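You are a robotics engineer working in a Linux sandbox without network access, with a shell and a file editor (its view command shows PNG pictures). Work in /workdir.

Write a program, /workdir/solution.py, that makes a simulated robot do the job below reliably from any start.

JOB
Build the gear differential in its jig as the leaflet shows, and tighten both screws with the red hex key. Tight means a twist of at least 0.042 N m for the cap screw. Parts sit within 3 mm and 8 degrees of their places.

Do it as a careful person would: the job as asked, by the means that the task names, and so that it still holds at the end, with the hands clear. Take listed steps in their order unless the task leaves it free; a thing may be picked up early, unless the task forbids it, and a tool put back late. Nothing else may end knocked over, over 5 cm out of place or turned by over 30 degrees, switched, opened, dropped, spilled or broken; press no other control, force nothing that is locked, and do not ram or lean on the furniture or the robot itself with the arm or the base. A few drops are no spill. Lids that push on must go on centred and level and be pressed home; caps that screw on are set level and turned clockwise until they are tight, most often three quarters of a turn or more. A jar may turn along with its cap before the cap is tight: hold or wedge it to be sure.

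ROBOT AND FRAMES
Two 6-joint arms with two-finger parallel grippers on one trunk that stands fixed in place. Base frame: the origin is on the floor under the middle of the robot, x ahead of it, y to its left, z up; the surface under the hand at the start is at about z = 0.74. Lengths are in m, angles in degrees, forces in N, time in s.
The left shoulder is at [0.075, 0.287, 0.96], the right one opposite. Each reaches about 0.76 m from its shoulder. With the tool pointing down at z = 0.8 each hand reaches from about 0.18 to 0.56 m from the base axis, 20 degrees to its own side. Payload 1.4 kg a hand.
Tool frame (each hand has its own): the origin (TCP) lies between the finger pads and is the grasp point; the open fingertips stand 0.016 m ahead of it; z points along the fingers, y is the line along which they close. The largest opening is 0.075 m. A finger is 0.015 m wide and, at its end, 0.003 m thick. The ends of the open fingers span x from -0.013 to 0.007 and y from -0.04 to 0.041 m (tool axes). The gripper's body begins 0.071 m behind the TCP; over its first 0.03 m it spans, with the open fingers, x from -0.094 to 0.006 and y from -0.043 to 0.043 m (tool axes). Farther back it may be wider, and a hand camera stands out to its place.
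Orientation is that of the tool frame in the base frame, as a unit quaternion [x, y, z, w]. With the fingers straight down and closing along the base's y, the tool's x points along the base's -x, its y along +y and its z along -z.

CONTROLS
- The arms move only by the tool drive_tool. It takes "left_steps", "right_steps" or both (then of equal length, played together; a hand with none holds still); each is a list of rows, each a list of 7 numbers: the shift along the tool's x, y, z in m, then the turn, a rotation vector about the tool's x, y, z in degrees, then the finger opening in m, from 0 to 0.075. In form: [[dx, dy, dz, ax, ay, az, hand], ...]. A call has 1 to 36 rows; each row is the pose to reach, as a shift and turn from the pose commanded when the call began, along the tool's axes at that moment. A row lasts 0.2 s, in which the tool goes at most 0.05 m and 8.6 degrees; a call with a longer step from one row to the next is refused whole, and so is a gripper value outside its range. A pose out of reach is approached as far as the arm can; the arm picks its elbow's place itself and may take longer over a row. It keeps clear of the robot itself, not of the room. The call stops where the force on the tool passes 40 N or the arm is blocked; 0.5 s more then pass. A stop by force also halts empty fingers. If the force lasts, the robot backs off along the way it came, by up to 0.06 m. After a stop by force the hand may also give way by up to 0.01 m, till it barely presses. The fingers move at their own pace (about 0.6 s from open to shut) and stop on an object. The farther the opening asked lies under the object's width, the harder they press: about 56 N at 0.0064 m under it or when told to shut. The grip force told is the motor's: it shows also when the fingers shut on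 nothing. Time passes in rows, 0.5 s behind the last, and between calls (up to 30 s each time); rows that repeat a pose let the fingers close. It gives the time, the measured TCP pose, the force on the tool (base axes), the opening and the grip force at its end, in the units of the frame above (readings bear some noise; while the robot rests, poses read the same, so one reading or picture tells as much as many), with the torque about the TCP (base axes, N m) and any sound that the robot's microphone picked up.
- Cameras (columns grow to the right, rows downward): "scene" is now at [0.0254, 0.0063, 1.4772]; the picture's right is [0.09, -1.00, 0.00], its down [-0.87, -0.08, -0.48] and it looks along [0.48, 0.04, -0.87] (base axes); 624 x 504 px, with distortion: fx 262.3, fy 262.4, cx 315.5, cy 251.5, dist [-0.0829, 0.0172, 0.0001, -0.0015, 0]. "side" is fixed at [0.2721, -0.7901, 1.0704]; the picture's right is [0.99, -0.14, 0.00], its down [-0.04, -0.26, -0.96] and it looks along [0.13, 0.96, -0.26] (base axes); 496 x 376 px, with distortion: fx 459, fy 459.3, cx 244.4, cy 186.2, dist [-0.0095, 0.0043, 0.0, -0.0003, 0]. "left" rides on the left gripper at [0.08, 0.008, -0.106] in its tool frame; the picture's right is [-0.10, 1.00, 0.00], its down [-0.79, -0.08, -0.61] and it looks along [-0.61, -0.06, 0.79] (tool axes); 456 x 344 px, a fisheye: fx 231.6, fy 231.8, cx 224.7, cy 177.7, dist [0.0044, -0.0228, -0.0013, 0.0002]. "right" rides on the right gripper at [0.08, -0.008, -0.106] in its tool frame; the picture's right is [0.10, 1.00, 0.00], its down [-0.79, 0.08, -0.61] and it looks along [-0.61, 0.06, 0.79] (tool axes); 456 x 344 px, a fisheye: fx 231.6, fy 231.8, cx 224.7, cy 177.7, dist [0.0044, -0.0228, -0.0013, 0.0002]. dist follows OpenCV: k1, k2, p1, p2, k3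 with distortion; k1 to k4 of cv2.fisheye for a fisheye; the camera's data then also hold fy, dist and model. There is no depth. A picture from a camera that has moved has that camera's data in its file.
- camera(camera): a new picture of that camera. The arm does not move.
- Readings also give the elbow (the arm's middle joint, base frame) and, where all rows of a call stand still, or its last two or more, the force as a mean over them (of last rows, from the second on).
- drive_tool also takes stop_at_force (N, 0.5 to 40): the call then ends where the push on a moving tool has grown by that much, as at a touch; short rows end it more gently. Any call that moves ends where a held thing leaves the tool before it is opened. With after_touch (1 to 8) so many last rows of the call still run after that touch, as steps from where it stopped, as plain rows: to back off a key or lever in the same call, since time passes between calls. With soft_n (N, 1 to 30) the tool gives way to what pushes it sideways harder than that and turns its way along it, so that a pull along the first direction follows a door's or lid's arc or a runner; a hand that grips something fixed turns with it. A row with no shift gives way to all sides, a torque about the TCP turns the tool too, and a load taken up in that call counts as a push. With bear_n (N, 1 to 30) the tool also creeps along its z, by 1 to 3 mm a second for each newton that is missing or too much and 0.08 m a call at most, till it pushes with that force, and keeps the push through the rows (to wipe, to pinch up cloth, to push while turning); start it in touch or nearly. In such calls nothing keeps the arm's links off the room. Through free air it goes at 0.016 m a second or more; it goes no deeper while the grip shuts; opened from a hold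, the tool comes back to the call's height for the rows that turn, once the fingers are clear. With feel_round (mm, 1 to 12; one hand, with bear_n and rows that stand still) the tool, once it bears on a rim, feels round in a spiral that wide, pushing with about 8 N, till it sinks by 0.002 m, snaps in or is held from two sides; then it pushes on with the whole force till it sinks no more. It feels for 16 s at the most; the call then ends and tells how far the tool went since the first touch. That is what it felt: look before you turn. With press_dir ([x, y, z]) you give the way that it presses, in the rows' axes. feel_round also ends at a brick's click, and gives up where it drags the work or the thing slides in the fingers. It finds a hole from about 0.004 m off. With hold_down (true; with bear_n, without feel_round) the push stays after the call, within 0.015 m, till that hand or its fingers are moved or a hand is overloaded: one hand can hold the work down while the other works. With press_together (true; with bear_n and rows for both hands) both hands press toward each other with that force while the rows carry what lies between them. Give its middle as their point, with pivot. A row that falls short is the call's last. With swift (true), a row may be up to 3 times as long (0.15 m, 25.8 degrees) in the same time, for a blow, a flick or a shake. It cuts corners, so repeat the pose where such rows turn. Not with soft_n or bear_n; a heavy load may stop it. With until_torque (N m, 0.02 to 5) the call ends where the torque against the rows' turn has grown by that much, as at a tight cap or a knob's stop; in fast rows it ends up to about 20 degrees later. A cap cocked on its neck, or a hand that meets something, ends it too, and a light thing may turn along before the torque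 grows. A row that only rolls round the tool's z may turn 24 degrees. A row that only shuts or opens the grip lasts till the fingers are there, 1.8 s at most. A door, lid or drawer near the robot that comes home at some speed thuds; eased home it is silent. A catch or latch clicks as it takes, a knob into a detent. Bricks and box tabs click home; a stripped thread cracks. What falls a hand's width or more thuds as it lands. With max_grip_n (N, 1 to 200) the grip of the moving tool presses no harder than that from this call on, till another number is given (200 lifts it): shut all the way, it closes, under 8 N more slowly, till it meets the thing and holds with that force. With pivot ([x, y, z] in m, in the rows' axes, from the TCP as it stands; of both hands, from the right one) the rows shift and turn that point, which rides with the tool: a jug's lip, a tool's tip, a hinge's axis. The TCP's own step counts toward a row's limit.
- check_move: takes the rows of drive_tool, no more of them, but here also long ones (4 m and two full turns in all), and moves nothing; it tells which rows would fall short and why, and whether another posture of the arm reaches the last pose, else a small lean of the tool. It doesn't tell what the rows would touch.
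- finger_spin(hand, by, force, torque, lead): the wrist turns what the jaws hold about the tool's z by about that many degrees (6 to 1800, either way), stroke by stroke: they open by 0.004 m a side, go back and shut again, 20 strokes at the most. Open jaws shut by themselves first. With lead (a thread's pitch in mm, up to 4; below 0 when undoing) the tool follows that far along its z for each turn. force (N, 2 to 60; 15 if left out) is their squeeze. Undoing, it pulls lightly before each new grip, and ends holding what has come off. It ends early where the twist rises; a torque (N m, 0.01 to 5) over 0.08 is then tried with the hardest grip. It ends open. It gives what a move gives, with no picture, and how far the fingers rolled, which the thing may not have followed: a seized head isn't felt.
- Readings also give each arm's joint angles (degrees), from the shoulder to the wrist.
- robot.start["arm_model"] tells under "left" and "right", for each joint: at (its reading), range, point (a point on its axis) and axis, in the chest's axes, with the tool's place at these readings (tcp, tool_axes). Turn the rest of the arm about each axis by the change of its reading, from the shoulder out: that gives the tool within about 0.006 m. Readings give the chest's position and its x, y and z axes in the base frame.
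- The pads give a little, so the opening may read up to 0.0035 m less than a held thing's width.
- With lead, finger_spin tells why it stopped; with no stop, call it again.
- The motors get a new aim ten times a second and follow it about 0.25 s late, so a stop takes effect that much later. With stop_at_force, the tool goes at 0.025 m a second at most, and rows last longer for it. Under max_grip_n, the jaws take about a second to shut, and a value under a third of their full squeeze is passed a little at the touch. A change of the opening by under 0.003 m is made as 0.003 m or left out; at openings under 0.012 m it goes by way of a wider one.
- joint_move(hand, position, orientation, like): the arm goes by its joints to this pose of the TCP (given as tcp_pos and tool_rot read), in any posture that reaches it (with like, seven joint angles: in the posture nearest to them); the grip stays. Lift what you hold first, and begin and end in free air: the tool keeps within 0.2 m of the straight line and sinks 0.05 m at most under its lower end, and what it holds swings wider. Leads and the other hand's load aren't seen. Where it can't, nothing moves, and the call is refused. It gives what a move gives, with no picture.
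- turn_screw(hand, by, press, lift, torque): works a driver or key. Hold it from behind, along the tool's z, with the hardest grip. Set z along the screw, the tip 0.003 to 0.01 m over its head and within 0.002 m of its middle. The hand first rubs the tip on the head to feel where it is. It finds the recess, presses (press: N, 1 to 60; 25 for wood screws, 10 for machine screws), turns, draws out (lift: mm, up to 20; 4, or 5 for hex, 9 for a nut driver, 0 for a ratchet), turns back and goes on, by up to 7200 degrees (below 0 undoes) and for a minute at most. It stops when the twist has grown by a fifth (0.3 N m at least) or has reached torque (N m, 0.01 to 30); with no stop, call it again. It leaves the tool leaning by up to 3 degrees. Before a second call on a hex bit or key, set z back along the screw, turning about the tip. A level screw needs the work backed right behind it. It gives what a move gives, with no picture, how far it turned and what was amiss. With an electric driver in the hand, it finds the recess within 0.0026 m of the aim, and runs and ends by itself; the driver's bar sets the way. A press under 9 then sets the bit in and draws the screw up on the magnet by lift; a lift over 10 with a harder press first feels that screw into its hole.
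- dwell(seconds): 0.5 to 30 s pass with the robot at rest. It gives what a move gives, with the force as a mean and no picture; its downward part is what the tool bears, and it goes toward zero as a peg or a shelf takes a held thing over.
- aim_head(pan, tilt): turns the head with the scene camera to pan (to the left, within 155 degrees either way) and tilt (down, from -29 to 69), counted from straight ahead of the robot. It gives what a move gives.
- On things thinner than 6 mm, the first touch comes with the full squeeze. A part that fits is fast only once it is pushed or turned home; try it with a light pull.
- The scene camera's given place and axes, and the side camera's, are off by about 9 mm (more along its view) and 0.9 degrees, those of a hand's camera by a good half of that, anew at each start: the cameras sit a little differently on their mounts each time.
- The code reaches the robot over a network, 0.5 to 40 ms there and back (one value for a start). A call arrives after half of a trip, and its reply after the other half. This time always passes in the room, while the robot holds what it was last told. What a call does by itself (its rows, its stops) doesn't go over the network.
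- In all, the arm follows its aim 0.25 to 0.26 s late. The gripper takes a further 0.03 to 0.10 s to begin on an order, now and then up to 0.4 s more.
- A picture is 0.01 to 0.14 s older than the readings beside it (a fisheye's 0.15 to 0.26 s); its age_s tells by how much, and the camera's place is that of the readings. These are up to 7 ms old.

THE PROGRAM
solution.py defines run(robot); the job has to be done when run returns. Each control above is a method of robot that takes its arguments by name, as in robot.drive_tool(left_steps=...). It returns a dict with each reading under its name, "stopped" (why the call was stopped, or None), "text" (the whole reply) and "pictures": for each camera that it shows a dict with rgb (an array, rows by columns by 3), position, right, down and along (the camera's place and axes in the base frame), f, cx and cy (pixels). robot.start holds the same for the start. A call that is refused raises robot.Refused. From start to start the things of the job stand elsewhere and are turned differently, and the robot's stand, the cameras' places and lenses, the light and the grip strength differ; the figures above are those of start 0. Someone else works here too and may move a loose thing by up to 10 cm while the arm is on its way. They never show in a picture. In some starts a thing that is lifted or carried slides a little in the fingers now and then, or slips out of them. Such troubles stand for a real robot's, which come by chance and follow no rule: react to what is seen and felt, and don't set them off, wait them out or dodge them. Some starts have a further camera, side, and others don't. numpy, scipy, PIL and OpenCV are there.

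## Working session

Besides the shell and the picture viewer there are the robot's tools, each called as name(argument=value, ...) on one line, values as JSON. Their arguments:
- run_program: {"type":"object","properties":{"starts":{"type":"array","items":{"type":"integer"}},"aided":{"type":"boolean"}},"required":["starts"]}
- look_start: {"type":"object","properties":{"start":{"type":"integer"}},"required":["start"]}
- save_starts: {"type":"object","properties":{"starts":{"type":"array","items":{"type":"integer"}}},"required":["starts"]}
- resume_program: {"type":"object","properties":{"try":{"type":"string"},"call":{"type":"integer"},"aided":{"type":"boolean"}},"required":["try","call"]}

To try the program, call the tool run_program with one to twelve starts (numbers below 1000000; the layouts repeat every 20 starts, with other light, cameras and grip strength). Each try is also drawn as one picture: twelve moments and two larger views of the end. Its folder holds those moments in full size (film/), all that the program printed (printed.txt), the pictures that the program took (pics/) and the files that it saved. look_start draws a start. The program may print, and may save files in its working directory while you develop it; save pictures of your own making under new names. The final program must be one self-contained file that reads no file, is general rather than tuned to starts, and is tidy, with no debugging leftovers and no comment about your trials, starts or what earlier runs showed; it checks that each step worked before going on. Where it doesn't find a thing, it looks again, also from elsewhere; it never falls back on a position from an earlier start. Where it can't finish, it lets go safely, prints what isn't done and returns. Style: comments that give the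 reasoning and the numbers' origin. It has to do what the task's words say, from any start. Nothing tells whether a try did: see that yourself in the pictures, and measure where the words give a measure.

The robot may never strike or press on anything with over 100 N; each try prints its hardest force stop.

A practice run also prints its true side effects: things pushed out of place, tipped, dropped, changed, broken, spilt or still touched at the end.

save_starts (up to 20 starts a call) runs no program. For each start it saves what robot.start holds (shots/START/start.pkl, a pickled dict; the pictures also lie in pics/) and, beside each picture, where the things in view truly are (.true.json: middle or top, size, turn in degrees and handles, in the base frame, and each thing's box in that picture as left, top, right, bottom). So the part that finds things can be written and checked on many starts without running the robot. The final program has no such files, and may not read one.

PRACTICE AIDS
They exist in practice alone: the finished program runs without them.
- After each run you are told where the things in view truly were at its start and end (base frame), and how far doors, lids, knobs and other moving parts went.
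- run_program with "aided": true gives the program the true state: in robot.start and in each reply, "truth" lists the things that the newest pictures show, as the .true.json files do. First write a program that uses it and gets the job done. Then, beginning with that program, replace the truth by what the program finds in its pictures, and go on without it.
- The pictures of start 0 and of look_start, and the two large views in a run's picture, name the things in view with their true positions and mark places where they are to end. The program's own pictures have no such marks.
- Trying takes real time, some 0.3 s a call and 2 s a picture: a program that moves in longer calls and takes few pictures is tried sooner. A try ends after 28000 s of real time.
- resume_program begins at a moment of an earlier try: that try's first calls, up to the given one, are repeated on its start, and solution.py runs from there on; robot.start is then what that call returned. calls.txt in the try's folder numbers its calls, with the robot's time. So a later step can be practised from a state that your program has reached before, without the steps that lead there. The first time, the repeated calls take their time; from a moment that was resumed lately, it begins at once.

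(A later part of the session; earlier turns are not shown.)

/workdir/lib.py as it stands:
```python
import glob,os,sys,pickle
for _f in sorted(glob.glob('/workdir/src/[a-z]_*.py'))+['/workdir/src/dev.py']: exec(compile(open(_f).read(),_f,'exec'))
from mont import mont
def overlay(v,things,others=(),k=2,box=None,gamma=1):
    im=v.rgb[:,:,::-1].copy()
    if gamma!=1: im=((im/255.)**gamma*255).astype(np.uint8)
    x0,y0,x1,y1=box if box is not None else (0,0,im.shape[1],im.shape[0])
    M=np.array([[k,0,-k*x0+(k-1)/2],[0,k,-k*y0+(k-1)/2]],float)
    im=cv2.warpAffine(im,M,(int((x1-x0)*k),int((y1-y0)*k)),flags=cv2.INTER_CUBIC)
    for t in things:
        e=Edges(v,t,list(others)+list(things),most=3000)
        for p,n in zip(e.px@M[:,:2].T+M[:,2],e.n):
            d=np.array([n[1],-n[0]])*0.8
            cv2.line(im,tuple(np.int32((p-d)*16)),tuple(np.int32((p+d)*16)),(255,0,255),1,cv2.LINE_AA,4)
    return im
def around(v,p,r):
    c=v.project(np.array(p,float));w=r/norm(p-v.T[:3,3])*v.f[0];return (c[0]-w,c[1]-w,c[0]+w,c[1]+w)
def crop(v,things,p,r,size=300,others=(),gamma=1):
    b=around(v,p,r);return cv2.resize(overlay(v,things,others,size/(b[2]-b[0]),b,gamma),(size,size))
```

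```bash
cd /workdir; python3 ks.py runs/036_start92/out.txt | cut -c1-260 | head -70
```

```text
plan key right 2.49 [-10.  39.  88.  55.   4.  81.] [-10.  38.  86.  58.   4.  81.] 0.029 lean 5 [ 0.  0. -4.] to [ 465. -323.  758.] tilt 0
sweep first screw right [307. 123.]
1 m0 h-0.0,-0.0,-1.8 | -0.1,0.4,-2.2* 1.8,-0.6,-2.3* 1.8,-2.0,-2.2* 1.5,-2.4,-2.2*  lag 0.34 c 14/-143/0 r 76/-55/1
2 m0 h-0.0,0.3,-2.3 | 0.0,0.3,-2.3* 1.8,-1.1,-2.3* 2.0,-2.2,-1.7* 1.3,-2.9,-2.0*  lag 0.38 c 14/34/0 r 75/-55/0
3 m0 h-0.0,0.5,-2.7 | -0.1,-0.3,-2.3* 1.6,-1.0,-2.4* 2.0,-2.3,-1.8* 1.0,-3.0,-1.9*  lag 0.52 c 14/-147/0 r 75/-54/1
4 m0 h-0.1,0.3,-3.2 | 0.3,0.5,-2.0* 1.5,-0.9,-2.3* 1.6,-2.1,-1.8* 1.2,-3.4,-1.9*  lag 0.59 c 13/32/0 r 75/-54/1
5 m0 h0.1,0.6,-3.6 | 0.1,0.0,-2.1* 1.4,-0.9,-2.3* 1.6,-2.3,-1.5* 0.7,-3.1,-1.8*  lag 0.44 c 13/-152/0 r 74/-55/1
6 m0 h0.1,0.6,-4.1 | -0.4,-0.0,-2.1* 1.6,-0.9,-2.1* 1.8,-2.2,-1.7* 1.3,-3.2,-1.8*  lag 0.5 c 12/27/0 r 75/-54/1
7 m0 h-0.2,0.6,-4.5 | -0.5,0.7,-2.0* 1.7,-1.1,-2.0* 1.9,-2.6,-1.7* 1.1,-3.5,-1.9*  lag 0.5 c 12/-154/0 r 74/-54/1
8 m0 h-0.5,1.0,-5.0 | -0.1,-0.1,-1.2 1.9,-1.3,-1.5 1.7,-3.1,-1.4 0.8,-4.0,-1.6  lag 0.47 c 12/28/0 r 74/-54/1
9 m1 h-0.5,1.0,-5.5 | -0.1,-0.5,-1.8 1.5,-1.5,-1.7 0.8,-1.7,-1.3* -0.2,-2.8,-1.4*  lag 0.7 c 11/-153/0 r 73/-53/2
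10 m0 h0.7,-0.2,-5.9 | 0.1,0.3,0.0 0.6,-0.4,0.1 0.8,-2.8,0.9 0.3,-2.3,-1.8  lag 0.41 c 11/36/0 r 72/-54/1
11 m0 h0.7,-0.2,-5.7 | -0.4,-0.2,0.0 0.7,-1.6,0.2 1.0,-2.5,0.5 0.2,-2.4,-0.7  lag 0.46 c 11/-94/0 r 73/-54/1
12 m0 h0.7,-0.2,-5.9 | 0.4,-0.4,0.0 1.4,-1.2,0.3 0.7,-3.0,0.6 -0.1,-2.9,-2.2*  lag 0.8 c 11/96/0 r 73/-53/1
13 m0 h0.7,-0.2,-6.1 | -0.0,-0.1,0.0 2.0,-1.2,0.2 B5.5,-1.4,-3.0 lag 0.19 c 10/69/0 r 72/35/0
14 m1 h0.7,-0.2,-6.5 | 0.3,-0.6,0.0 4.3,-0.2,-0.1 B5.6,-1.2,-3.8 lag 0.27 c 10/67/0 r 71/66/1
15 m2 h0.7,-0.2,-6.4 | 0.4,0.3,0.0 4.6,0.4,0.4 B6.2,-0.3,-3.3 lag 0.15 c 10/64/0 r 69/66/0
16 m3 h0.7,-0.2,-6.8 | -0.2,-0.2,0.0 2.0,-0.6,0.3 1.5,-1.1,-1.9* 1.2,-1.9,-2.2*  lag 1.77 c 10/-15/0 r 71/6/1
sweep second screw right [302. 118.]
watch 0.58 0.74 [ 0.2  1.3 -0.8  0.6  0.2 -0. ] (np.int64(112), np.float64(0.6875)) SLIP
watch 0.51 0.73 [ 0.6  1.6 -1.4  1.   0.1 -0.2] (np.int64(275), np.float64(0.7454545454545455)) SLIP
observed [ 0.1  0.2  0.1  0.2 -0.1 -0.3] at point [0.  0.1 0.1]
17 m0 h-0.0,-0.0,-1.8 | -0.4,-0.2,-0.2 1.1,-0.4,-0.2 2.0,-1.4,-0.1 1.7,-2.2,-0.3  lag 0.49 c 14/0/0 r 78/-60/1
18 m1 h-0.0,-0.0,-2.3 | 0.0,0.1,-0.1 1.3,-0.7,-0.2 1.8,-1.6,-0.0 1.2,-2.7,-0.2  lag 0.28 c 14/-178/0 r 76/-60/1
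19 m2 h-0.0,-0.0,-2.7 | 0.5,0.2,0.0 2.0,-1.2,-0.5 1.8,-2.1,-0.2 1.3,-2.7,-0.4  lag 0.34 c 14/0/0 r 74/-59/1
20 m3 h-0.0,-0.0,-2.9 | -0.7,-0.7,-0.3 0.3,-0.9,-0.2 1.5,-0.9,-0.2 2.5,-3.1,-2.7*  lag 0.41 c 13/-159/0 r 75/-60/1
21 m0 h0.0,-0.0,-3.3 | -0.6,1.1,-1.7 1.5,0.6,-2.6* 2.2,-1.3,-2.5* 1.9,-3.4,-2.6*  lag 0.56 c 13/22/0 r 75/-60/1
22 m0 h0.9,0.3,-3.8 | -0.1,-0.7,0.0 0.7,-1.4,-0.2 0.6,-2.1,-0.3 2.0,-3.2,-2.8*  lag 0.4 c 13/-151/0 r 73/-59/1
23 m0 h0.9,0.3,-4.2 | -1.1,0.2,-2.2* 1.2,-0.4,-2.4* 2.8,-1.8,-2.4* 2.5,-3.4,-2.6*  lag 0.54 c 12/28/0 r 72/-60/0
24 m0 h0.3,0.4,-4.6 | -0.4,0.5,-2.2* 1.4,-0.3,-2.5* 2.9,-1.9,-2.5* 2.6,-4.2,-2.5*  lag 0.75 c 12/-151/0 r 72/-58/0
25 m0 h0.0,0.7,-5.1 | -0.5,0.1,-2.0* 1.6,-0.2,-2.3* 3.3,-1.9,-2.4* 3.2,-3.9,-2.2*  lag 0.58 c 12/27/0 r 72/-59/0
26 m0 h-0.3,0.8,-5.5 | -0.3,-0.4,-1.9* 1.5,-0.1,-2.2* 3.3,-1.4,-2.3* B3.2,-4.0,-2.3 lag 0.37 c 11/-127/0 r 71/-31/0
27 m1 h-0.4,0.6,-6.0 | -0.2,0.3,-0.5 1.8,0.2,-1.8* 2.3,-1.6,-1.9* B2.1,-4.1,-2.1 lag 0.13 c 11/110/0 r 71/-30/1
28 m2 h0.7,0.7,-6.4 | 0.6,0.6,0.0 2.4,-0.8,-0.0 2.7,-3.1,-0.1 2.5,-3.8,-1.3  lag 0.53 c 11/-39/0 r 71/-59/0
29 m0 h0.7,0.7,-6.0 | 0.0,-0.2,0.0 1.7,-1.3,-0.0 2.1,-2.7,-0.0 2.3,-3.8,-2.4*  lag 0.78 c 10/162/0 r 71/-58/0
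30 m0 h0.7,0.7,-6.4 | -0.7,0.6,-0.8 1.1,0.2,-1.2 2.0,-0.3,-1.0  lag 2.14 c 10/115/0 r 71/77/1
observed [-0.   1.8  0.6  0.9 -0.2  0.2] at point [-0.   1.8  0.6]
stopped in row 3 (left hand): the force on the tool passed its limit at 40 N (the readings are from after the stop); the commanded pose is now the mea
```

```bash
cd /workdir; cat t26.py; cat t27.py; cat mk.sh; cat t23.py
```

```text
# kinematic mock of the whole job, vision stubbed
import lib
from t23 import *
import types,builtins,traceback,time as _tm
G=lib.__dict__
class Mock:
    class Refused(Exception): pass
    def __init__(s,c):
        s.c=c;s.q={h.name:h.q.copy() for h in c.hands};s.cmd={h.name:h.chain.fk(h.q) for h in c.hands};s.op={h.name:.075 for h in c.hands};s.n=0;s.t=0;s.pics=0;s.truth={}
    def reply(s):
        r={'stopped':None,'text':''};s.n+=1
        for h in s.c.hands:
            T=h.chain.fk(s.q[h.name]);n=h.name
            r.update({n+'_tcp_pos':T[:3,3],n+'_tool_rot':Rotation.from_matrix(T[:3,:3]).as_quat(),n+'_joint angles':h.chain.reading(s.q[n]),n+'_ft_force':[0,0,0],n+'_wrist_torque':[0,0,0],n+'_opening':s.op[n]})
        return r
    def go(s,h,T):
        q=h.chain.ik(T)
        if q is None: return False
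        ok=(q>=h.chain.lo-1e-3).all() and (q<=h.chain.hi+1e-3).all()
        b=h.BAND*.85;s.q[h.name]=np.clip(s.q[h.name],q-b,q+b);return ok
    def joint_move(s,hand,position,like,orientation):
        s.cmd[hand]=frame(position,Rotation.from_quat(orientation).as_matrix());s.t+=1;return s.reply()
    def drive_tool(s,**k):
        ok=True
        for h in s.c.hands:
            rows=k.get(h.name+'_steps')
            if rows:
                assert len(rows)<=36
                for r in rows:
                    T=s.cmd[h.name]@frame(r[:3],rot(np.array(r[3:6])*RAD));ok&=s.go(h,T)
                s.cmd[h.name]=T;s.op[h.name]=rows[-1][6] or h.hold.width-.001;s.t+=.2*len(rows)+.5
        r=s.reply()
        if not ok: r['text']='out of reach'
        return r
class V:
    steady=True;cache={}
    def __init__(s,c): s.scores={n:.6 for n in c.things}
def run1(s,verbose):
    c=cell(s)
    if len(c.things)<14: return builtins.print('incomplete',len(c.things))
    m=c.robot=c.left.robot=c.right.robot=Mock(c);c.table=np.array([[.1,-.6],[.8,-.6],[.8,.6],[.1,.6]])
    G['Hand'].STIFFNESS=1e9
    if G['SOCKET']: G['SOCKET']=G['YIELD']=G['SCREW_RUN']=0.;_pr=G['Hand'].press_round;G['Hand'].press_round=lambda h,T,p,a,b,f:_pr(h,lifted(T,-f*.0003),p,a,b,f)
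    def look(hand,*w): m.pics+=1;return V(c)
    c.look=look;c.seek=lambda names,*a:{n:1 for n in names}
    c.world.measure=lambda *a:.6;G['slid']=lambda *a:None;G['fit_thing']=lambda t,v,sc,cov,*a:(.6,cov)
    V.usable=lambda *a:False;V.project=lambda *a:0
    def pr(*a,**k):
        t=' '.join(map(str,a))
        if verbose or t.startswith(('plan','   rest','sweep','route','glide')) or 'trying' in t or 'hover 1' in t: builtins.print(t[:200],flush=True)
        if t.startswith('sweep') and verbose: builtins.print((c.right.band/RAD).round(2),(c.right.q/RAD).round())
        if t.startswith('     ') and verbose: builtins.print((c.right.q/RAD).round(2))
        if t.startswith(' stroke'): G['TIGHT']=.8*RAD if int(t.split()[1])<4 else -9
    G['print']=pr;G['dev_thing']=G['dev_screw']=lambda *a:None
    G['dev_mark']=lambda c,n:builtins.print('== %s calls %d pics %d t %.0f cpu %.0f'%(n,m.n,m.pics,m.t,_tm.process_time()),flush=True)
    _b=c.behold
    def behold(hand,point,course,slope,d,*w,**k):
        try: return _b(hand,point,course,slope,d,*w,**k)
        finally:
            if k: builtins.print('behold',hand.name,round(course),(hand.q/RAD).round(),(c.other(hand).q/RAD).round(),getattr(c,'dbg',0))
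    c.behold=behold
    try: c.build();c.tidy()
    except Exception: traceback.print_exc()
for s in sys.argv[1:]:
    builtins.print('#### layout',s);run1(int(s.rstrip('v')),s.endswith('v'))
# kinematic mock with rendered hand pictures: python3 t27.py LAYOUT [event:name ...]  events: slide drop move
import lib
from t23 import *
import builtins,traceback,time as _tm
G=lib.__dict__
class Mock:
    class Refused(Exception): pass
    def __init__(s,n,events):
        s.w=w=cell(n);s.start=w.robot.start;s.ev=events;s.rng=np.random.default_rng(n);s.H={h.name:h for h in w.hands}
        for h in w.hands: h.fix[:6]=s.rng.normal(0,.02,6);h.read(s.start)
        s.cmd={h.name:h.chain.fk(h.q) for h in w.hands};s.n=s.t=s.pics=0;s.truth={};s.held={};s.rays={};s.turn=0
    def reply(s):
        r={'stopped':None,'text':''};s.n+=1
        for n,h in s.H.items():
            T=h.chain.fk(h.q)
            r.update({n+'_tcp_pos':T[:3,3],n+'_tool_rot':Rotation.from_matrix(T[:3,:3]).as_quat(),n+'_joint angles':h.chain.reading(h.q),n+'_ft_force':[0,0,0],n+'_wrist_torque':[0,0,0],n+'_opening':h.opening})
        return r
    def aim_head(s,**k): return s.reply()
    dwell=aim_head
    def camera(s,camera):
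        p=dict(s.start['pictures'][camera]);s.pics+=1
        if camera!='scene':
            h=s.H[camera];v=View(p);v.T=np.eye(4)
            if camera not in s.rays: s.rays[camera]=v.rays(np.stack(np.meshgrid(np.arange(456),np.arange(260)),-1).reshape(-1,2))
            T=h.tool()@h.eye();im=np.zeros((344,456,3),np.float32)
            im[:260]=trace(s.w.world.scene(h)+s.w.walls,T[:3,3],s.rays[camera]@T[:3,:3].T)[1].reshape(260,456,3)
            p['rgb']=(cv2.GaussianBlur(im,(0,0),.9)+s.rng.normal(0,1.5,im.shape)).clip(0,255).astype(np.uint8)
        return {'pictures':{camera:p}}
    def joint_move(s,hand,position,like,orientation):
        s.cmd[hand]=frame(position,Rotation.from_quat(orientation).as_matrix());s.t+=1;return s.reply()
    def land(s,t,xy=None):
        if xy is not None: t.T=lifted(t.T,np.r_[xy-t.centre()[:2],0])
        z=TABLE+.0078*any(s.w.things[m].distance(np.r_[t.centre()[:2],TABLE+.004])<0 for m in MARKS[1:]);t.T=lifted(t.T,z-lowest(t))
    def jaws(s,h,o):
        n=h.name;W=s.w
        if o==0 and n not in s.held:
            p=apply(h.tool(),[0,0,.008]);t=min((t for t in W.things.values() if t.name in HOLDS),key=lambda t:norm(apply(t.T,HOLDS[t.name].point)-p))
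            if norm(apply(t.T,HOLDS[t.name].point)-p)<.016: s.held[n]=[t,inv(h.tool())@t.T,0];o=HOLDS[t.name].width-.001
        elif o==0: return
        elif n in s.held:
            t=s.held.pop(n)[0];hold=HOLDS[t.name]
            for nm in FITS:
                S=W.seat(nm)
                if KIND[nm]==KIND[t.name] and norm(S[:2,3]-t.T[:2,3])<.003 and S[2,2]*t.T[2,2]>.9:
                    builtins.print('MOCK seated',t.name,'as',nm,(gap(t.T,S)*SC).round(1));t.T=turned(S,S[:3,3],heading(t.T)-heading(S));break
            else:
                if t.name=='key': t.T=lifted(t.T,-.01)
                else:
                    if hold.tilt(t.T)<hold.sway+4: t.T=frame(t.T[:3,3],rz(heading(t.T))@hold.upright)
                    s.land(t)
        if abs(o-h.opening)>1e-5: h.opening,h.fingers=o,finger_shape(o)
    def drive_tool(s,**k):
        ok=True
        for n,h in s.H.items():
            rows=k.get(n+'_steps')
            if not rows: continue
            assert len(rows)<=36
            for r in rows:
                T=s.cmd[n]@frame(r[:3],rot(np.array(r[3:6])*RAD));q=h.chain.ik(T)
                if q is None or (q<h.chain.lo-1e-3).any() or (q>h.chain.hi+1e-3).any(): ok=False;continue
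                h.q=np.clip(h.q,q-h.BAND*.85,q+h.BAND*.85)
            s.cmd[n]=T;s.t+=.2*len(rows)+.5
            if n in s.held:
                e=s.held[n];t=e[0];e[2]+=1
                if e[2]==2 and 'slide:'+t.name in s.ev:
                    s.ev.remove('slide:'+t.name);e[1]=frame([.0015,0,.002],ry(6*RAD))@e[1];builtins.print('MOCK slide',t.name)
                t.T=h.tool()@e[1]
                if e[2]==2 and 'drop:'+t.name in s.ev:
                    s.ev.remove('drop:'+t.name);del s.held[n];h.opening=0.;h.fingers=finger_shape(0);builtins.print('MOCK drop',t.name)
                    t.T=frame(t.T[:3,3],rz(s.rng.uniform(0,6))@rx({'sun':72,'screw':84,'cup':90,'case':88,'key':90}.get(KIND[t.name],0)*RAD)@rz(0 if t.name!='key' else 0));s.land(t,s.w.free_spots(t.name)[0][:2])
            elif rows[-1][6]<.075:
                for e in [e for e in s.ev if e.startswith('move:')]:
                    t=s.w.things[e[5:]]
                    if norm(t.centre()-h.tool()[:3,3])<.07 and s.w.done_==e[5:]:
                        s.ev.remove(e);s.land(t,s.w.free_spots(t.name)[0][:2]);builtins.print('MOCK move',t.name,t.centre())
            if 'max_grip_n' in k or rows[-1][6]>0: s.jaws(h,rows[-1][6])
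        r=s.reply()
        if not ok: r['text']='out of reach'
        return r
m=Mock(int(sys.argv[1]),[e.replace('_',' ') for e in sys.argv[2:]]);W=m.w;W.table=np.array([[.12,-.65],[.85,-.65],[.85,.65],[.12,.65]])
G['level']=lambda *a:None;G['furniture']=lambda v:(W.table,[W.things[n].at(W.things[n].T.copy()) for n in MARKS],W.walls)
G['Hand'].STIFFNESS=1e9;G['SOCKET']=G['YIELD']=G['SCREW_RUN']=0.;_pr=G['Hand'].press_round;G['Hand'].press_round=lambda h,T,p,a,b,f:_pr(h,lifted(T,-f*.0004),p,a,b,f)
def pr(*a,**k):
    t=' '.join(map(str,a));builtins.print(t[:200],flush=True)
    if t.startswith(' stroke'): G['TIGHT']=.8*RAD if int(t.split()[1])<2 else -9
G['print']=pr;G['dev_look']=G['dev_screw']=lambda *a:None
def thing(c,n,tag): builtins.print('THING',n,tag,min(((gap(c.things[n].T@frame(t.shape.mid),t.T@frame(t.shape.mid))*SC).round(1) for t in W.things.values() if KIND[t.name]==KIND[n]),key=lambda g:norm(g[:3])))
G['dev_thing']=thing
def mark(c,n):
    L=['stock']+list(FITS)+[0];W.done_=L[L.index(n)+1] if n in L else 'bearing' if n=='key back' else 0
    builtins.print('== %s calls %d pics %d t %.0f cpu %.0f'%(n,m.n,m.pics,m.t,_tm.process_time()),flush=True)
G['dev_mark']=mark;W.done_=0
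G['run'](m)
export OMP_NUM_THREADS=1 OPENBLAS_NUM_THREADS=1
(python3 t26.py $1 > /tmp/m1.txt 2>&1 & python3 t26.py $2 > /tmp/m2.txt 2>&1; wait); cat /tmp/m1.txt /tmp/m2.txt | grep -E "####|sweep|trying|Error|Trouble:|== cup|incomplete|route.* -[0-9][0-9]\." | sed 's/ screw//; s/; trying again//' | cut -c1-150 | tr '\n' ' ' | sed 's/####/\n/g' | cut -c1-330
from ds import *
from lib import _tm
from tr import truth
class R:
    pass
def cell(s):
    r=R();r.start=pickle.load(open('shots/%d/start.pkl'%s,'rb'));c=Builder(r)
    for h in c.hands: h.q=h.joints_for(pointing([.25,math.copysign(.42,h.chain.base[1]),.98]))
    k=[i for i,x in enumerate(RUNS) if int(x[-2:])%20==s];T=truth(s)
    if k: T=dataset(RUNS[k[0]])[0]
    ns={v:k for k,v in TRUE_NAME.items()}
    for t in T:
        if 'leaflet' in t['name']: c.walls=[Thing('leaflet',Shape([Block("white", [(x, y, z) for z, front in ((0, -5), (280, 110)) for x, y in ((front, -220), (220, -220), (220, 220), (front, 220))])],20),frame([t['centre'][0]-.096,t['centre'][1],TABLE],rz((t['yaw']+90)*RAD)))]
        for m in MARKS:
            if m in t['name']: c.world.put(Thing(m,SHAPES[m],frame([*t['centre'][:2],TABLE],rz((t['yaw']+90)*RAD))),spread(1,1))
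    if k: al=dev_load('/tmp/found%d.pkl'%k[0])
    else: al=[Thing(ns[t['name']],SHAPES[ns[t['name']]],frame(t['centre'],rz(t['yaw']*RAD)@rx(t['tilt']*RAD))@frame(-SHAPES[ns[t['name']]].mid)) for t in T if t['name'] in ns]
    for th in sorted(al,key=lambda t:-t.T[2,2]):
        n=[n for n in KIND if KIND[n]==th.name and n not in c.things]
        if th.name=='sun' and th.T[2,2]<-.5: n=n[-1:]
        c.world.put(Thing(n[0],th.shape,th.T),spread(1,1))
    c.table=np.array([[.1,-.6],[.8,-.6],[.8,.6],[.1,.6]])
    for n in KIND:
        if n not in c.things and n in HOLDS and all(m in c.things for m in MARKS):
            t=Thing(n,SHAPES[KIND[n]],frame([.3,0,.8],HOLDS[n].upright));t.T=lifted(t.T,np.r_[c.free_spots(n)[0][:2]-t.centre()[:2],TABLE-lowest(t)]);c.world.put(t,spread(1,1))
    return c
if __name__=='__main__':
  for s in map(int,sys.argv[1:]):
    c=cell(s)
    if 'jig' not in c.things: continue
    o=[]
    for name,fit in FITS.items():
        t0=_tm.time()
        if name in c.things:
            th=c.things[name];seats=[lifted(c.seat(name,f),fit.drop) for f in range(fit.folds)]
            f=c.plan(th,c.placing(seats,c.headroom(name)-fit.drop))
            o.append('%s/%d '%(name[:7],math.acos(np.clip(th.T[2,2],-1,1))/RAD)+('NONE' if f is None else '%s%.1f L%d%s'%(f[1].name[0],f[0],round(math.acos(min(1,abs(f[2][2,2])))/RAD),'*'*int(norm(apply(inv(f[2]),HOLDS[name].point)-[0,0,.016-HOLDS[name].past])>1e-4)))+' %.0fs'%(_tm.time()-t0))
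        c.world.put(Thing(name,SHAPES[KIND[name]],c.seat(name)),spread(1,1));c.done.append(name)
    print(s,(c.things['jig'].T[:2,3]*1e3).round(),' | '.join(o),flush=True)
```

```bash
cd /workdir; cat src/d_view.py
```

```text
# ---------------------------------------------------------------------------- pictures and fitting

class View:
    """A picture with its lens and the best known place of its camera (columns right, down, along)."""

    def __init__(self, pic):
        self.rgb = pic["rgb"]
        self.f, self.c = np.array([pic["f"], pic.get("fy", pic["f"])]), np.array([pic["cx"], pic["cy"]])
        self.k = np.array(pic.get("dist", np.zeros(5)), float)
        self.fisheye = pic.get("model") == "fisheye"
        U, _, Vt = np.linalg.svd(np.array([pic["right"], pic["down"], pic["along"]], float).T)
        self.told = frame(pic["position"], U @ Vt)
        self.T = self.told.copy()
        self.free = np.ones(self.rgb.shape[:2], np.uint8)
        self.own = []
        self.gain = np.ones(3, np.float32)
        self.cache = {}

    def bend(self, a):
        """Picture radius (in focal lengths) of a ray at the angle `a` from the optical axis."""
        k = self.k
        if self.fisheye:
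            s = a * a
            return a * (1 + s * (k[0] + s * (k[1] + s * (k[2] + s * k[3]))))
        r = np.tan(np.minimum(a, 1.15))
        return r * (1 + r * r * (k[0] + r * r * k[1]))

    def project(self, pts):
        p = (pts - self.T[:3, 3]) @ self.T[:3, :3]
        r = np.hypot(p[..., 0], p[..., 1]) + 1e-12
        return p[..., :2] * (self.bend(np.minimum(np.arctan2(r, p[..., 2]), 1.5)) / r)[..., None] * self.f + self.c

    def rays(self, px):
        m = (np.asarray(px, float) - self.c) / self.f
        r = np.hypot(m[..., 0], m[..., 1]) + 1e-12
        table = np.linspace(0, 1.5 if self.fisheye else 1.15, 300)
        a = np.interp(r, self.bend(table), table)
        return np.concatenate([m * (np.sin(a) / r)[..., None], np.cos(a)[..., None]], -1) @ self.T[:3, :3].T

    def on_plane(self, px, z):
        d = self.rays(px)
        return self.T[:3, 3] + d * ((z - self.T[2, 3]) / np.minimum(d[..., 2], -0.02))[..., None]

    def usable(self, px):
        h, w = self.free.shape
        x, y = np.rint(px[..., 0]).astype(int), np.rint(px[..., 1]).astype(int)
        return (x > 2) & (x < w - 3) & (y > 2) & (y < h - 3) & (self.free[y.clip(0, h - 1), x.clip(0, w - 1)] > 0)

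    def balance(self):
        """Scales the channels so that the table looks like WOOD, whatever the light and exposure."""
        h, w = self.free.shape
        px = np.stack(np.meshgrid(np.arange(10, w - 10, 5), np.arange(5, h - 10, 5)), -1).reshape(-1, 2)
        c = self.rgb[px[:, 1], px[:, 0]].astype(float) + 1
        warm = np.log(c[:, 0] / c[:, 2])
        wood = (warm > 0.2) & (warm < 0.9) & (c[:, 0] > 60) & (c[:, 1] > 0.7 * c[:, 0]) & self.usable(px)
        if wood.sum() > 50:
            self.gain = (WOOD / np.median(c[wood], 0)).astype(np.float32)
        self.cache = {}

    def smooth(self, blur):
        if blur not in self.cache:
            self.cache[blur] = cv2.GaussianBlur(self.rgb * self.gain, (0, 0), blur)
        return self.cache[blur]

    def sample(self, px, blur=0.6):
        grid = px.reshape(-1, px.shape[-2], 2).astype(np.float32)
        return cv2.remap(self.smooth(blur), grid, None, cv2.INTER_CUBIC if blur < 1 else cv2.INTER_LINEAR,
                         borderMode=cv2.BORDER_REPLICATE).reshape(px.shape[:-1] + (3,))


class Edges:
    """The edges of one thing that a view should show, with the colour step expected across each."""

    def __init__(self, view, thing, others=(), most=400):
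        self.view, self.thing = view, thing
        eye = view.T[:3, 3]
        pts, tan, owner = thing.shape.outline(apply(inv(thing.T), eye))
        pts, tan = apply(thing.T, pts), tan @ thing.T[:3, :3].T
        px = view.project(pts)
        way = view.project(pts + 1e-5 * tan) - px
        # An edge seen nearly end-on tells nothing.
        ok = np.flatnonzero(view.usable(px) & (norm(way, axis=1) * norm(pts - eye, axis=1) > 0.3e-5 * view.f[0]))
        if len(ok) > 2 * most:
            ok = ok[np.linspace(0, len(ok) - 1, 2 * most).astype(int)]
        pts, px, owner, n = pts[ok], px[ok], owner[ok], unit(way[ok] * 1e3)[:, ::-1] * [1, -1]
        scene = [thing] + [t for t in list(others) + view.own if t.name != thing.name]
        probes = view.rays(px[:, None] + np.array([-1.8, -0.15, 0.15, 1.8])[:, None] * n[:, None])
        depth, colour, which = (a.reshape((len(px), 4) + a.shape[1:]) for a in trace(scene, eye, probes.reshape(-1, 3)))
        step = colour[:, 2] - colour[:, 1]
        size = norm(step, axis=1)
        off = depth[:, 1:3] - norm(pts - eye, axis=1)[:, None]
        ok = (np.abs(off.min(1)) < 3.5 * MM) & (size > thing.shape.contrast) & (which[:, 1:3] == 0).any(1)
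        # Two edges closer than the lens's blur push each other's peaks apart, so they count less.
        crowd = (norm(colour[:, 0] - colour[:, 1], axis=1) + norm(colour[:, 3] - colour[:, 2], axis=1)) / (size + 1)
        self.pts, self.px, self.n, self.owner = pts[ok], px[ok], n[ok], owner[ok]
        self.step, self.size, self.clean = unit(step[ok]), size[ok], 1 / (1 + 3 * crowd[ok] ** 2)
        self.rim = (which[ok, 1] != which[ok, 2])
        self.flow = np.stack([view.project(self.pts + 1e-5 * a) - self.px for a in np.eye(3)], -1) / 1e-5

    def motion(self, about):
        """Pixels moved (N x 2 x 6) for a shift of the thing and a turn about the point `about`."""
        return np.concatenate([self.flow, np.cross((self.pts - about)[:, None], self.flow)], -1)

    def response(self, px, blur):
        """From about -1 to 1: how well the picture shows each edge at the pixels `px` (... x N x 2)."""
        d = self.n * max(1.2, blur)
        change = self.view.sample(px + d, blur) - self.view.sample(px - d, blur)
        fit = (change * self.step).sum(-1)
        return np.tanh(fit / (0.3 * self.size + 8)) * np.abs(fit) / (norm(change, axis=-1) + 3)

    def measure(self, reach):
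        """How far across each edge the picture shows it (pixels), and how much to trust that."""
        s = np.arange(-reach - 1, reach + 1.01, 0.5)
        line = self.view.sample(self.px[:, None] + s[:, None] * self.n[:, None])
        change = line[:, 2:] - line[:, :-2]
        fit = (change * self.step[:, None]).sum(-1)
        a, b, c = fit[:, :-2], fit[:, 1:-1], fit[:, 2:]
        good = np.tanh(b / (0.15 * self.size[:, None] + 4)) * (b / (norm(change[:, 1:-1], axis=-1) + 1)) ** 2
        good = good * ((b >= a) & (b > c) & (b > 3))
        i = (good * np.exp(-0.5 * (s[2:-2] / reach) ** 2)).argmax(1)
        j = np.arange(len(i))
        a, b, c = a[j, i], b[j, i], c[j, i]
        return s[2:-2][i] + 0.25 * ((a - c) / np.minimum(a - 2 * b + c, -1e-6)).clip(-1, 1), good[j, i] * self.clean


EDGE_NOISE = 0.6  # pixels; wider than one edge point's scatter, as neighbouring points share their errors


def solve(J, r, w, info, pull, width):
    """Robust least squares for J d = r with a prior (information `info`, centred on `pull`)."""
    d = np.zeros(J.shape[1])
    for scale in (width, width, width * 0.6, width * 0.4, width * 0.25, 0, 0):
        k = w / (1 + ((r - J @ d) / max(scale, 0.5)) ** 2) ** 2 / EDGE_NOISE ** 2
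        H = J.T @ (J * k[:, None]) + info
        d = np.linalg.solve(H, J.T @ (k * r) + info @ pull)
    return d, H


def search(sets, motions, cov, rounds=5, count=400):
    """The offset, within about two deviations `cov` of none, at which the edges match best."""
    rng = np.random.default_rng(0)
    root = np.linalg.cholesky(cov)
    picks = [np.linspace(0, len(e.px) - 1, min(len(e.px), 90)).astype(int) for e in sets]
    thin = []
    for e, k in zip(sets, picks):
        t = object.__new__(Edges)
        t.view, t.px, t.n, t.step, t.size = e.view, e.px[k], e.n[k], e.step[k], e.size[k]
        thin.append(t)
    flows = [m[k] @ root for m, k in zip(motions, picks)]
    reach = math.sqrt(np.mean(np.concatenate([(f ** 2).sum((1, 2)) for f in flows])))
    best, width = np.zeros((1, len(cov))), 1.1
    for _ in range(rounds):
        z = np.r_[best, best[rng.integers(len(best), size=count)] + width * rng.standard_normal((count, len(cov)))]
        blur = min((1, 2, 3, 5, 8), key=lambda b: abs(b - 0.35 * width * reach))
        score = sum(t.response(t.px + np.moveaxis(f @ z.T, -1, 0), blur).sum(1) for t, f in zip(thin, flows))
        score = score / sum(len(k) for k in picks) - 0.004 * (z ** 2).sum(1)
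        best, width = z[np.argsort(-score)[:12]], width * 0.5
    return root @ best[0]


def spread(mm, degrees):
    return np.diag(np.r_[np.broadcast_to(mm, 3) * MM, np.broadcast_to(degrees, 3) * RAD] ** 2)


def agreement(sets):
    """The share of the expected edges that the picture shows within about a pixel."""
    total = hits = 0
    for e in (e for e in sets if len(e.px)):
        r, w = e.measure(2)
        total += e.clean.sum()
        hits += (np.minimum(w * 1.6, e.clean) * np.exp(-(r / 1.1) ** 4)).sum()
    return hits / (total + 2)


def locate_camera(view, marks, others, cov):
    """Moves the view's camera, from a guess with the covariance `cov`, to where the `marks` fit."""
    guess, info = view.T.copy(), np.linalg.inv(cov)
    wide = cov[3:, 3:].trace() + cov[:3, :3].trace() / 0.04 > 0.014 ** 2
    H, sets = info, []
    for reach in (None, 5, 3, 2) if wide else (4, 2):
        sets = [e for e in (Edges(view, t, others) for t in marks) if len(e.px) > 5]
        if not sets:
            return 0.0, cov
        motions = [-e.motion(view.T[:3, 3]) for e in sets]
        if reach is None:
            d = search(sets, motions, cov, 6, 600)
        else:
            J = np.concatenate([np.einsum("ni,nij->nj", e.n, m) for e, m in zip(sets, motions)])
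            r, w = (np.concatenate(a) for a in zip(*(e.measure(reach) for e in sets)))
            d, H = solve(J, r, w, info, gap(guess, view.T), reach)
        view.T = nudge(view.T, d)
    for e in sets:
        e.px = view.project(e.pts)
    return agreement(sets), np.linalg.inv(H)


def fit_thing(thing, views, others, cov, reaches=(None, 3, 2, 2), extra=None):
    """Moves `thing`, from a guess whose centre and turn have the covariance `cov`, to where the views show it.

    Returns the share of its edges that the views show there and the covariance that is left.
    """
    pivot = frame(thing.shape.mid)
    guess, info = thing.T @ pivot, np.linalg.inv(cov)
    H, sets = info, []
    for reach in reaches:
        sets = [e for e in (Edges(v, thing, others) for v in views) if len(e.px) > 3]
        if not sets:
            return 0.0, cov
        now = thing.T @ pivot
        motions = [e.motion(now[:3, 3]) for e in sets]
        if reach is None:
            d = search(sets, motions, cov, 4, 200)
        else:
            J = np.concatenate([np.einsum("ni,nij->nj", e.n, m) for e, m in zip(sets, motions)])
            r, w = (np.concatenate(a) for a in zip(*(e.measure(reach) for e in sets)))
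            d, H = solve(J, r, w, info, gap(guess, now), reach)
        thing.T = nudge(now, d) @ inv(pivot)
    for e, m in zip(sets, motions):
        e.px = e.px + m @ d
    return agreement(sets), np.linalg.inv(H)
```

```bash
cd /workdir; cp -r src src_ctx8; grep -n -E "^ look [0-9]+ left.*key [0-9]" runs/036_start{87,92,95,99,86,81}/out.txt | awk -F'|' '{print substr($1,1,48), $NF}' | cut -c1-150 | head -60
```

```text
runs/036_start87/out.txt:472: look 443 left gear key 0.79 [-0.7 -0.7  1.1  0.3 -0.2 -0.1] v2.2 m1 
runs/036_start87/out.txt:548: look 528 left gear key 0.78 [ 0.7 -2.3  1.2  0.2  0.5 -0.8] v2.6 m5 
runs/036_start87/out.txt:566: look 548 left gear key 0.74 [-1.2  0.3  1.4 -0.7 -0.3  0.4] v2.0 m2 
runs/036_start87/out.txt:609: look 621 left gear key 0.86 [ 1.  -0.3 -0.5  0.2 -1.5  0. ] v1.8 m3 
runs/036_start87/out.txt:690: look 767 left gear key 0.88 [ 0.5 -0.5 -0.1  0.  -0.5 -0. ] v1.8 m1 
runs/036_start87/out.txt:746: look 852 left gear key 0.84 [ 0.5 -0.3  0.4 -0.  -0.2 -0. ] v1.8 m1 
runs/036_start87/out.txt:770: look 899 left gear key 0.92 [ 0.7 -0.6 -0.3  0.6 -0.7 -0.1] v1.8 m1 
runs/036_start87/out.txt:776: look 906 left gear key 0.90 [ 0.8 -2.1  0.7 -0.  -0.4 -0.5] v2.3 m2 
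runs/036_start87/out.txt:835: look 980 left gear key 0.79 [ 0.6 -0.9  0.6 -0.   0.  -0.6] v2.4 m1 
runs/036_start87/out.txt:893: look 1070 left gea key 0.76 [ 0.6 -0.9  1.1 -0.3  0.4 -0.6] v2.4 m1 
runs/036_start87/out.txt:900: look 1080 left gea key 0.79 [ 0.5 -0.8  1.8 -0.4  0.7 -0.6] v2.4 m2 
runs/036_start87/out.txt:946: look 1154 left gea key 0.82 [-1.3 -0.3 -2.1 -0.8  1.9 -0.5] v2.3 m7 
runs/036_start87/out.txt:967: look 1181 left gea key 0.95 [ 0.5 -0.7  0.3  0.1 -0.9  0.3] v2.1 m2 
runs/036_start87/out.txt:1009: look 1249 left ge key 0.93 [ 0.3 -0.6 -0.2  0.3  0.1  0.1] v2.2 m0 
runs/036_start87/out.txt:1094: look 1392 left ge key 0.92 [ 0.2 -0.5 -0.2  0.4 -0.1  0.1] v1.9 m0 
runs/036_start87/out.txt:1144: look 1461 left ge key 0.87 [ 0.5 -0.3 -0.7  0.4  0.1  0.3] v1.8 m0 
runs/036_start87/out.txt:1213: look 1554 left ji key 0.81 [-0.3 -0.7  0.  -0.3 -0.1  0.1] v2.1 m1 
runs/036_start92/out.txt:545: look 457 left gear key 0.88 [ 0.7 -1.5  0.2 -0.1 -0.9 -0.1] v1.8 m3 
runs/036_start92/out.txt:730: look 700 left gear key 0.93 [ 0.6 -2.   0.3 -0.8 -0.2 -0. ] v1.9 m3 
runs/036_start92/out.txt:915: look 918 left flan key 0.82 [ 0.1  1.1  0.7  0.5 -1.2  0.1] v2.2 m3 
runs/036_start95/out.txt:638: look 574 left gear key 0.76 [-1.1 -0.9  0.4  0.9  1.1 -0.3] v2.2 m5 
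runs/036_start95/out.txt:675: look 629 left gear key 0.80 [-1.5 -1.  -1.   1.6  0.6 -0.3] v2.2 m8 
runs/036_start95/out.txt:723: look 693 left gear key 0.79 [-0.7 -0.5 -0.9  1.5 -0.3 -0.5] v2.5 m3 
runs/036_start95/out.txt:769: look 755 left gear key 0.79 [-1.9 -0.1 -1.7  2.5  1.4 -0.4] v2.4 m8 
runs/036_start95/out.txt:783: look 775 left gear key 0.75 [-0.3 -0.3 -1.   0.8  0.1 -0.1] v2.5 m1 
runs/036_start95/out.txt:826: look 847 left gear key 0.83 [-0.9 -0.8 -1.4  1.1  0.  -0.2] v2.2 m3 
runs/036_start95/out.txt:874: look 921 left gear key 0.82 [-0.4 -1.1 -0.8  0.7 -0.  -0.1] v2.2 m2 
runs/036_start95/out.txt:897: look 953 left gear key 0.83 [-2.1 -0.4 -2.6  1.5  1.6 -0.4] v2.4 m6 
runs/036_start95/out.txt:919: look 986 left gear key 0.76 [-0.4  0.2 -0.9  0.9  0.9  0.1] v2.5 m1 
runs/036_start95/out.txt:940: look 1014 left gea key 0.78 [-0.2 -0.4 -0.4  0.8  0.  -0. ] v2.3 m1 
runs/036_start95/out.txt:1155: look 1360 left ge key 0.76 [ 0.1  0.  -0.7  0.9  0.  -0.1] v2.3 m1 
runs/036_start95/out.txt:1197: look 1422 left ge key 0.89 [-1.2 -1.  -5.3 -0.3 -2.5 -0.3] v2.5 m10 
runs/036_start95/out.txt:1239: look 1486 left ge key 0.93 [-0.4 -1.4 -4.9 -0.7 -3.3 -0.3] v2.5 m11 
runs/036_start95/out.txt:1287: look 1553 left ge key 0.89 [-1.9 -0.6 -5.8  0.4 -1.1 -0.3] v2.5 m9 
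runs/036_start95/out.txt:1400: look 1723 left ge key 0.92 [-0.2 -1.  -1.4  1.3  0.3 -0.3] v2.6 m2 
runs/036_start95/out.txt:1496: look 1853 left ge key 0.88 [-0.3 -1.2 -1.2  0.9  0.4 -0.3] v2.7 m2 
runs/036_start95/out.txt:1548: look 1929 left ge key 0.83 [-0.2 -1.  -1.4  0.8  0.2 -0.2] v2.6 m2 
runs/036_start95/out.txt:1603: look 1997 left ge key 0.84 [-3.1  0.5 -3.1  2.2  4.3 -0.4] v2.5 m12 
runs/036_start95/out.txt:1647: look 2070 left ge key 0.91 [-0.7 -1.1 -1.2  1.   1.2 -0.3] v2.3 m3 
runs/036_start95/out.txt:1661: look 2092 left ge key 0.85 [ 0.9 -1.6 -0.2  3.4  0.3  0. ] v2.4 m11 
runs/036_start95/out.txt:1700: look 2156 left ge key 0.93 [-0.1 -1.3 -0.5 -0.3  1.4 -0.3] v2.4 m3 
runs/036_start95/out.txt:1821: look 2321 left ge key 0.82 [-0.4 -0.8 -0.6  1.9  0.6  0.1] v2.2 m4 
runs/036_start95/out.txt:1842: look 2355 left ge key 0.87 [-0.2 -0.9 -0.3  3.1  0.7 -0.2] v2.4 m6 
runs/036_start95/out.txt:1865: look 2388 left ri key 0.90 [ 2.6  0.8 -0.8  1.3 -2.4 -0.1] v2.2 m20 
runs/036_start95/out.txt:1918: look 2477 left ri key 0.89 [ 0.1 -0.1  0.1  0.7 -0.3 -0. ] v2.1 m0 
runs/036_start95/out.txt:1973: look 2573 left ri key 0.89 [ 0.1 -0.5 -0.4  0.4 -0.1  0. ] v2.1 m0 
runs/036_start99/out.txt:483: look 461 left gear key 0.87 [ 0.6 -1.8  0.1 -0.3 -0.3 -0.2] v1.8 m2 
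runs/036_start99/out.txt:502: look 491 left gear key 0.85 [ 0.6 -1.6  0.1  0.2 -0.5 -0. ] v1.9 m2 
runs/036_start99/out.txt:517: look 500 left gear key 0.88 [ 1.  -1.8 -1.1 -0.3 -0.8 -0.1] v1.9 m4 
runs/036_start99/out.txt:539: look 528 left gear key 0.89 [ 1.2 -1.8  1.6 -0.5 -0.7 -1. ] v2.3 m4 
runs/036_start99/out.txt:583: look 600 left gear key 0.85 [ 0.5 -0.7  1.6 -0.3 -0.1 -0.3] v2.4 m2 
runs/036_start99/out.txt:605: look 626 left gear key 0.86 [ 0.9 -0.2  1.7 -0.  -0.8 -0.2] v2.5 m1 
runs/036_start99/out.txt:639: look 686 left gear key 0.88 [-0.3 -0.5  0.5 -0.2 -0.3 -0.3] v2.3 m2 
runs/036_start99/out.txt:680: look 760 left gear key 0.86 [ 0.2 -0.6  2.  -0.4  0.5 -0.4] v2.5 m3 
runs/036_start99/out.txt:698: look 786 left gear key 0.92 [-1.  -2.8  0.4 -1.5  0.3 -0.1] v1.9 m11 
runs/036_start99/out.txt:732: look 843 left gear key 0.88 [-0.2 -0.7  1.6 -0.5  0.2 -0.5] v2.4 m4 
runs/036_start99/out.txt:782: look 916 left gear key 0.85 [-0.1 -0.4  0.4 -0.2 -0.2 -0.2] v2.3 m1 
runs/036_start99/out.txt:844: look 1009 left gea key 0.87 [-0.2 -0.5  0.2 -0.2 -0.2 -0.2] v2.3 m1 
runs/036_start99/out.txt:866: look 1028 left gea key 0.92 [-1.3 -3.3  2.4 -1.2  1.4  0.2] v2.0 m8 
runs/036_start99/out.txt:918: look 1089 left gea key 0.84 [-4.   0.5 -2.1 -1.   3.4 -0.5] v2.3 m36 
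```

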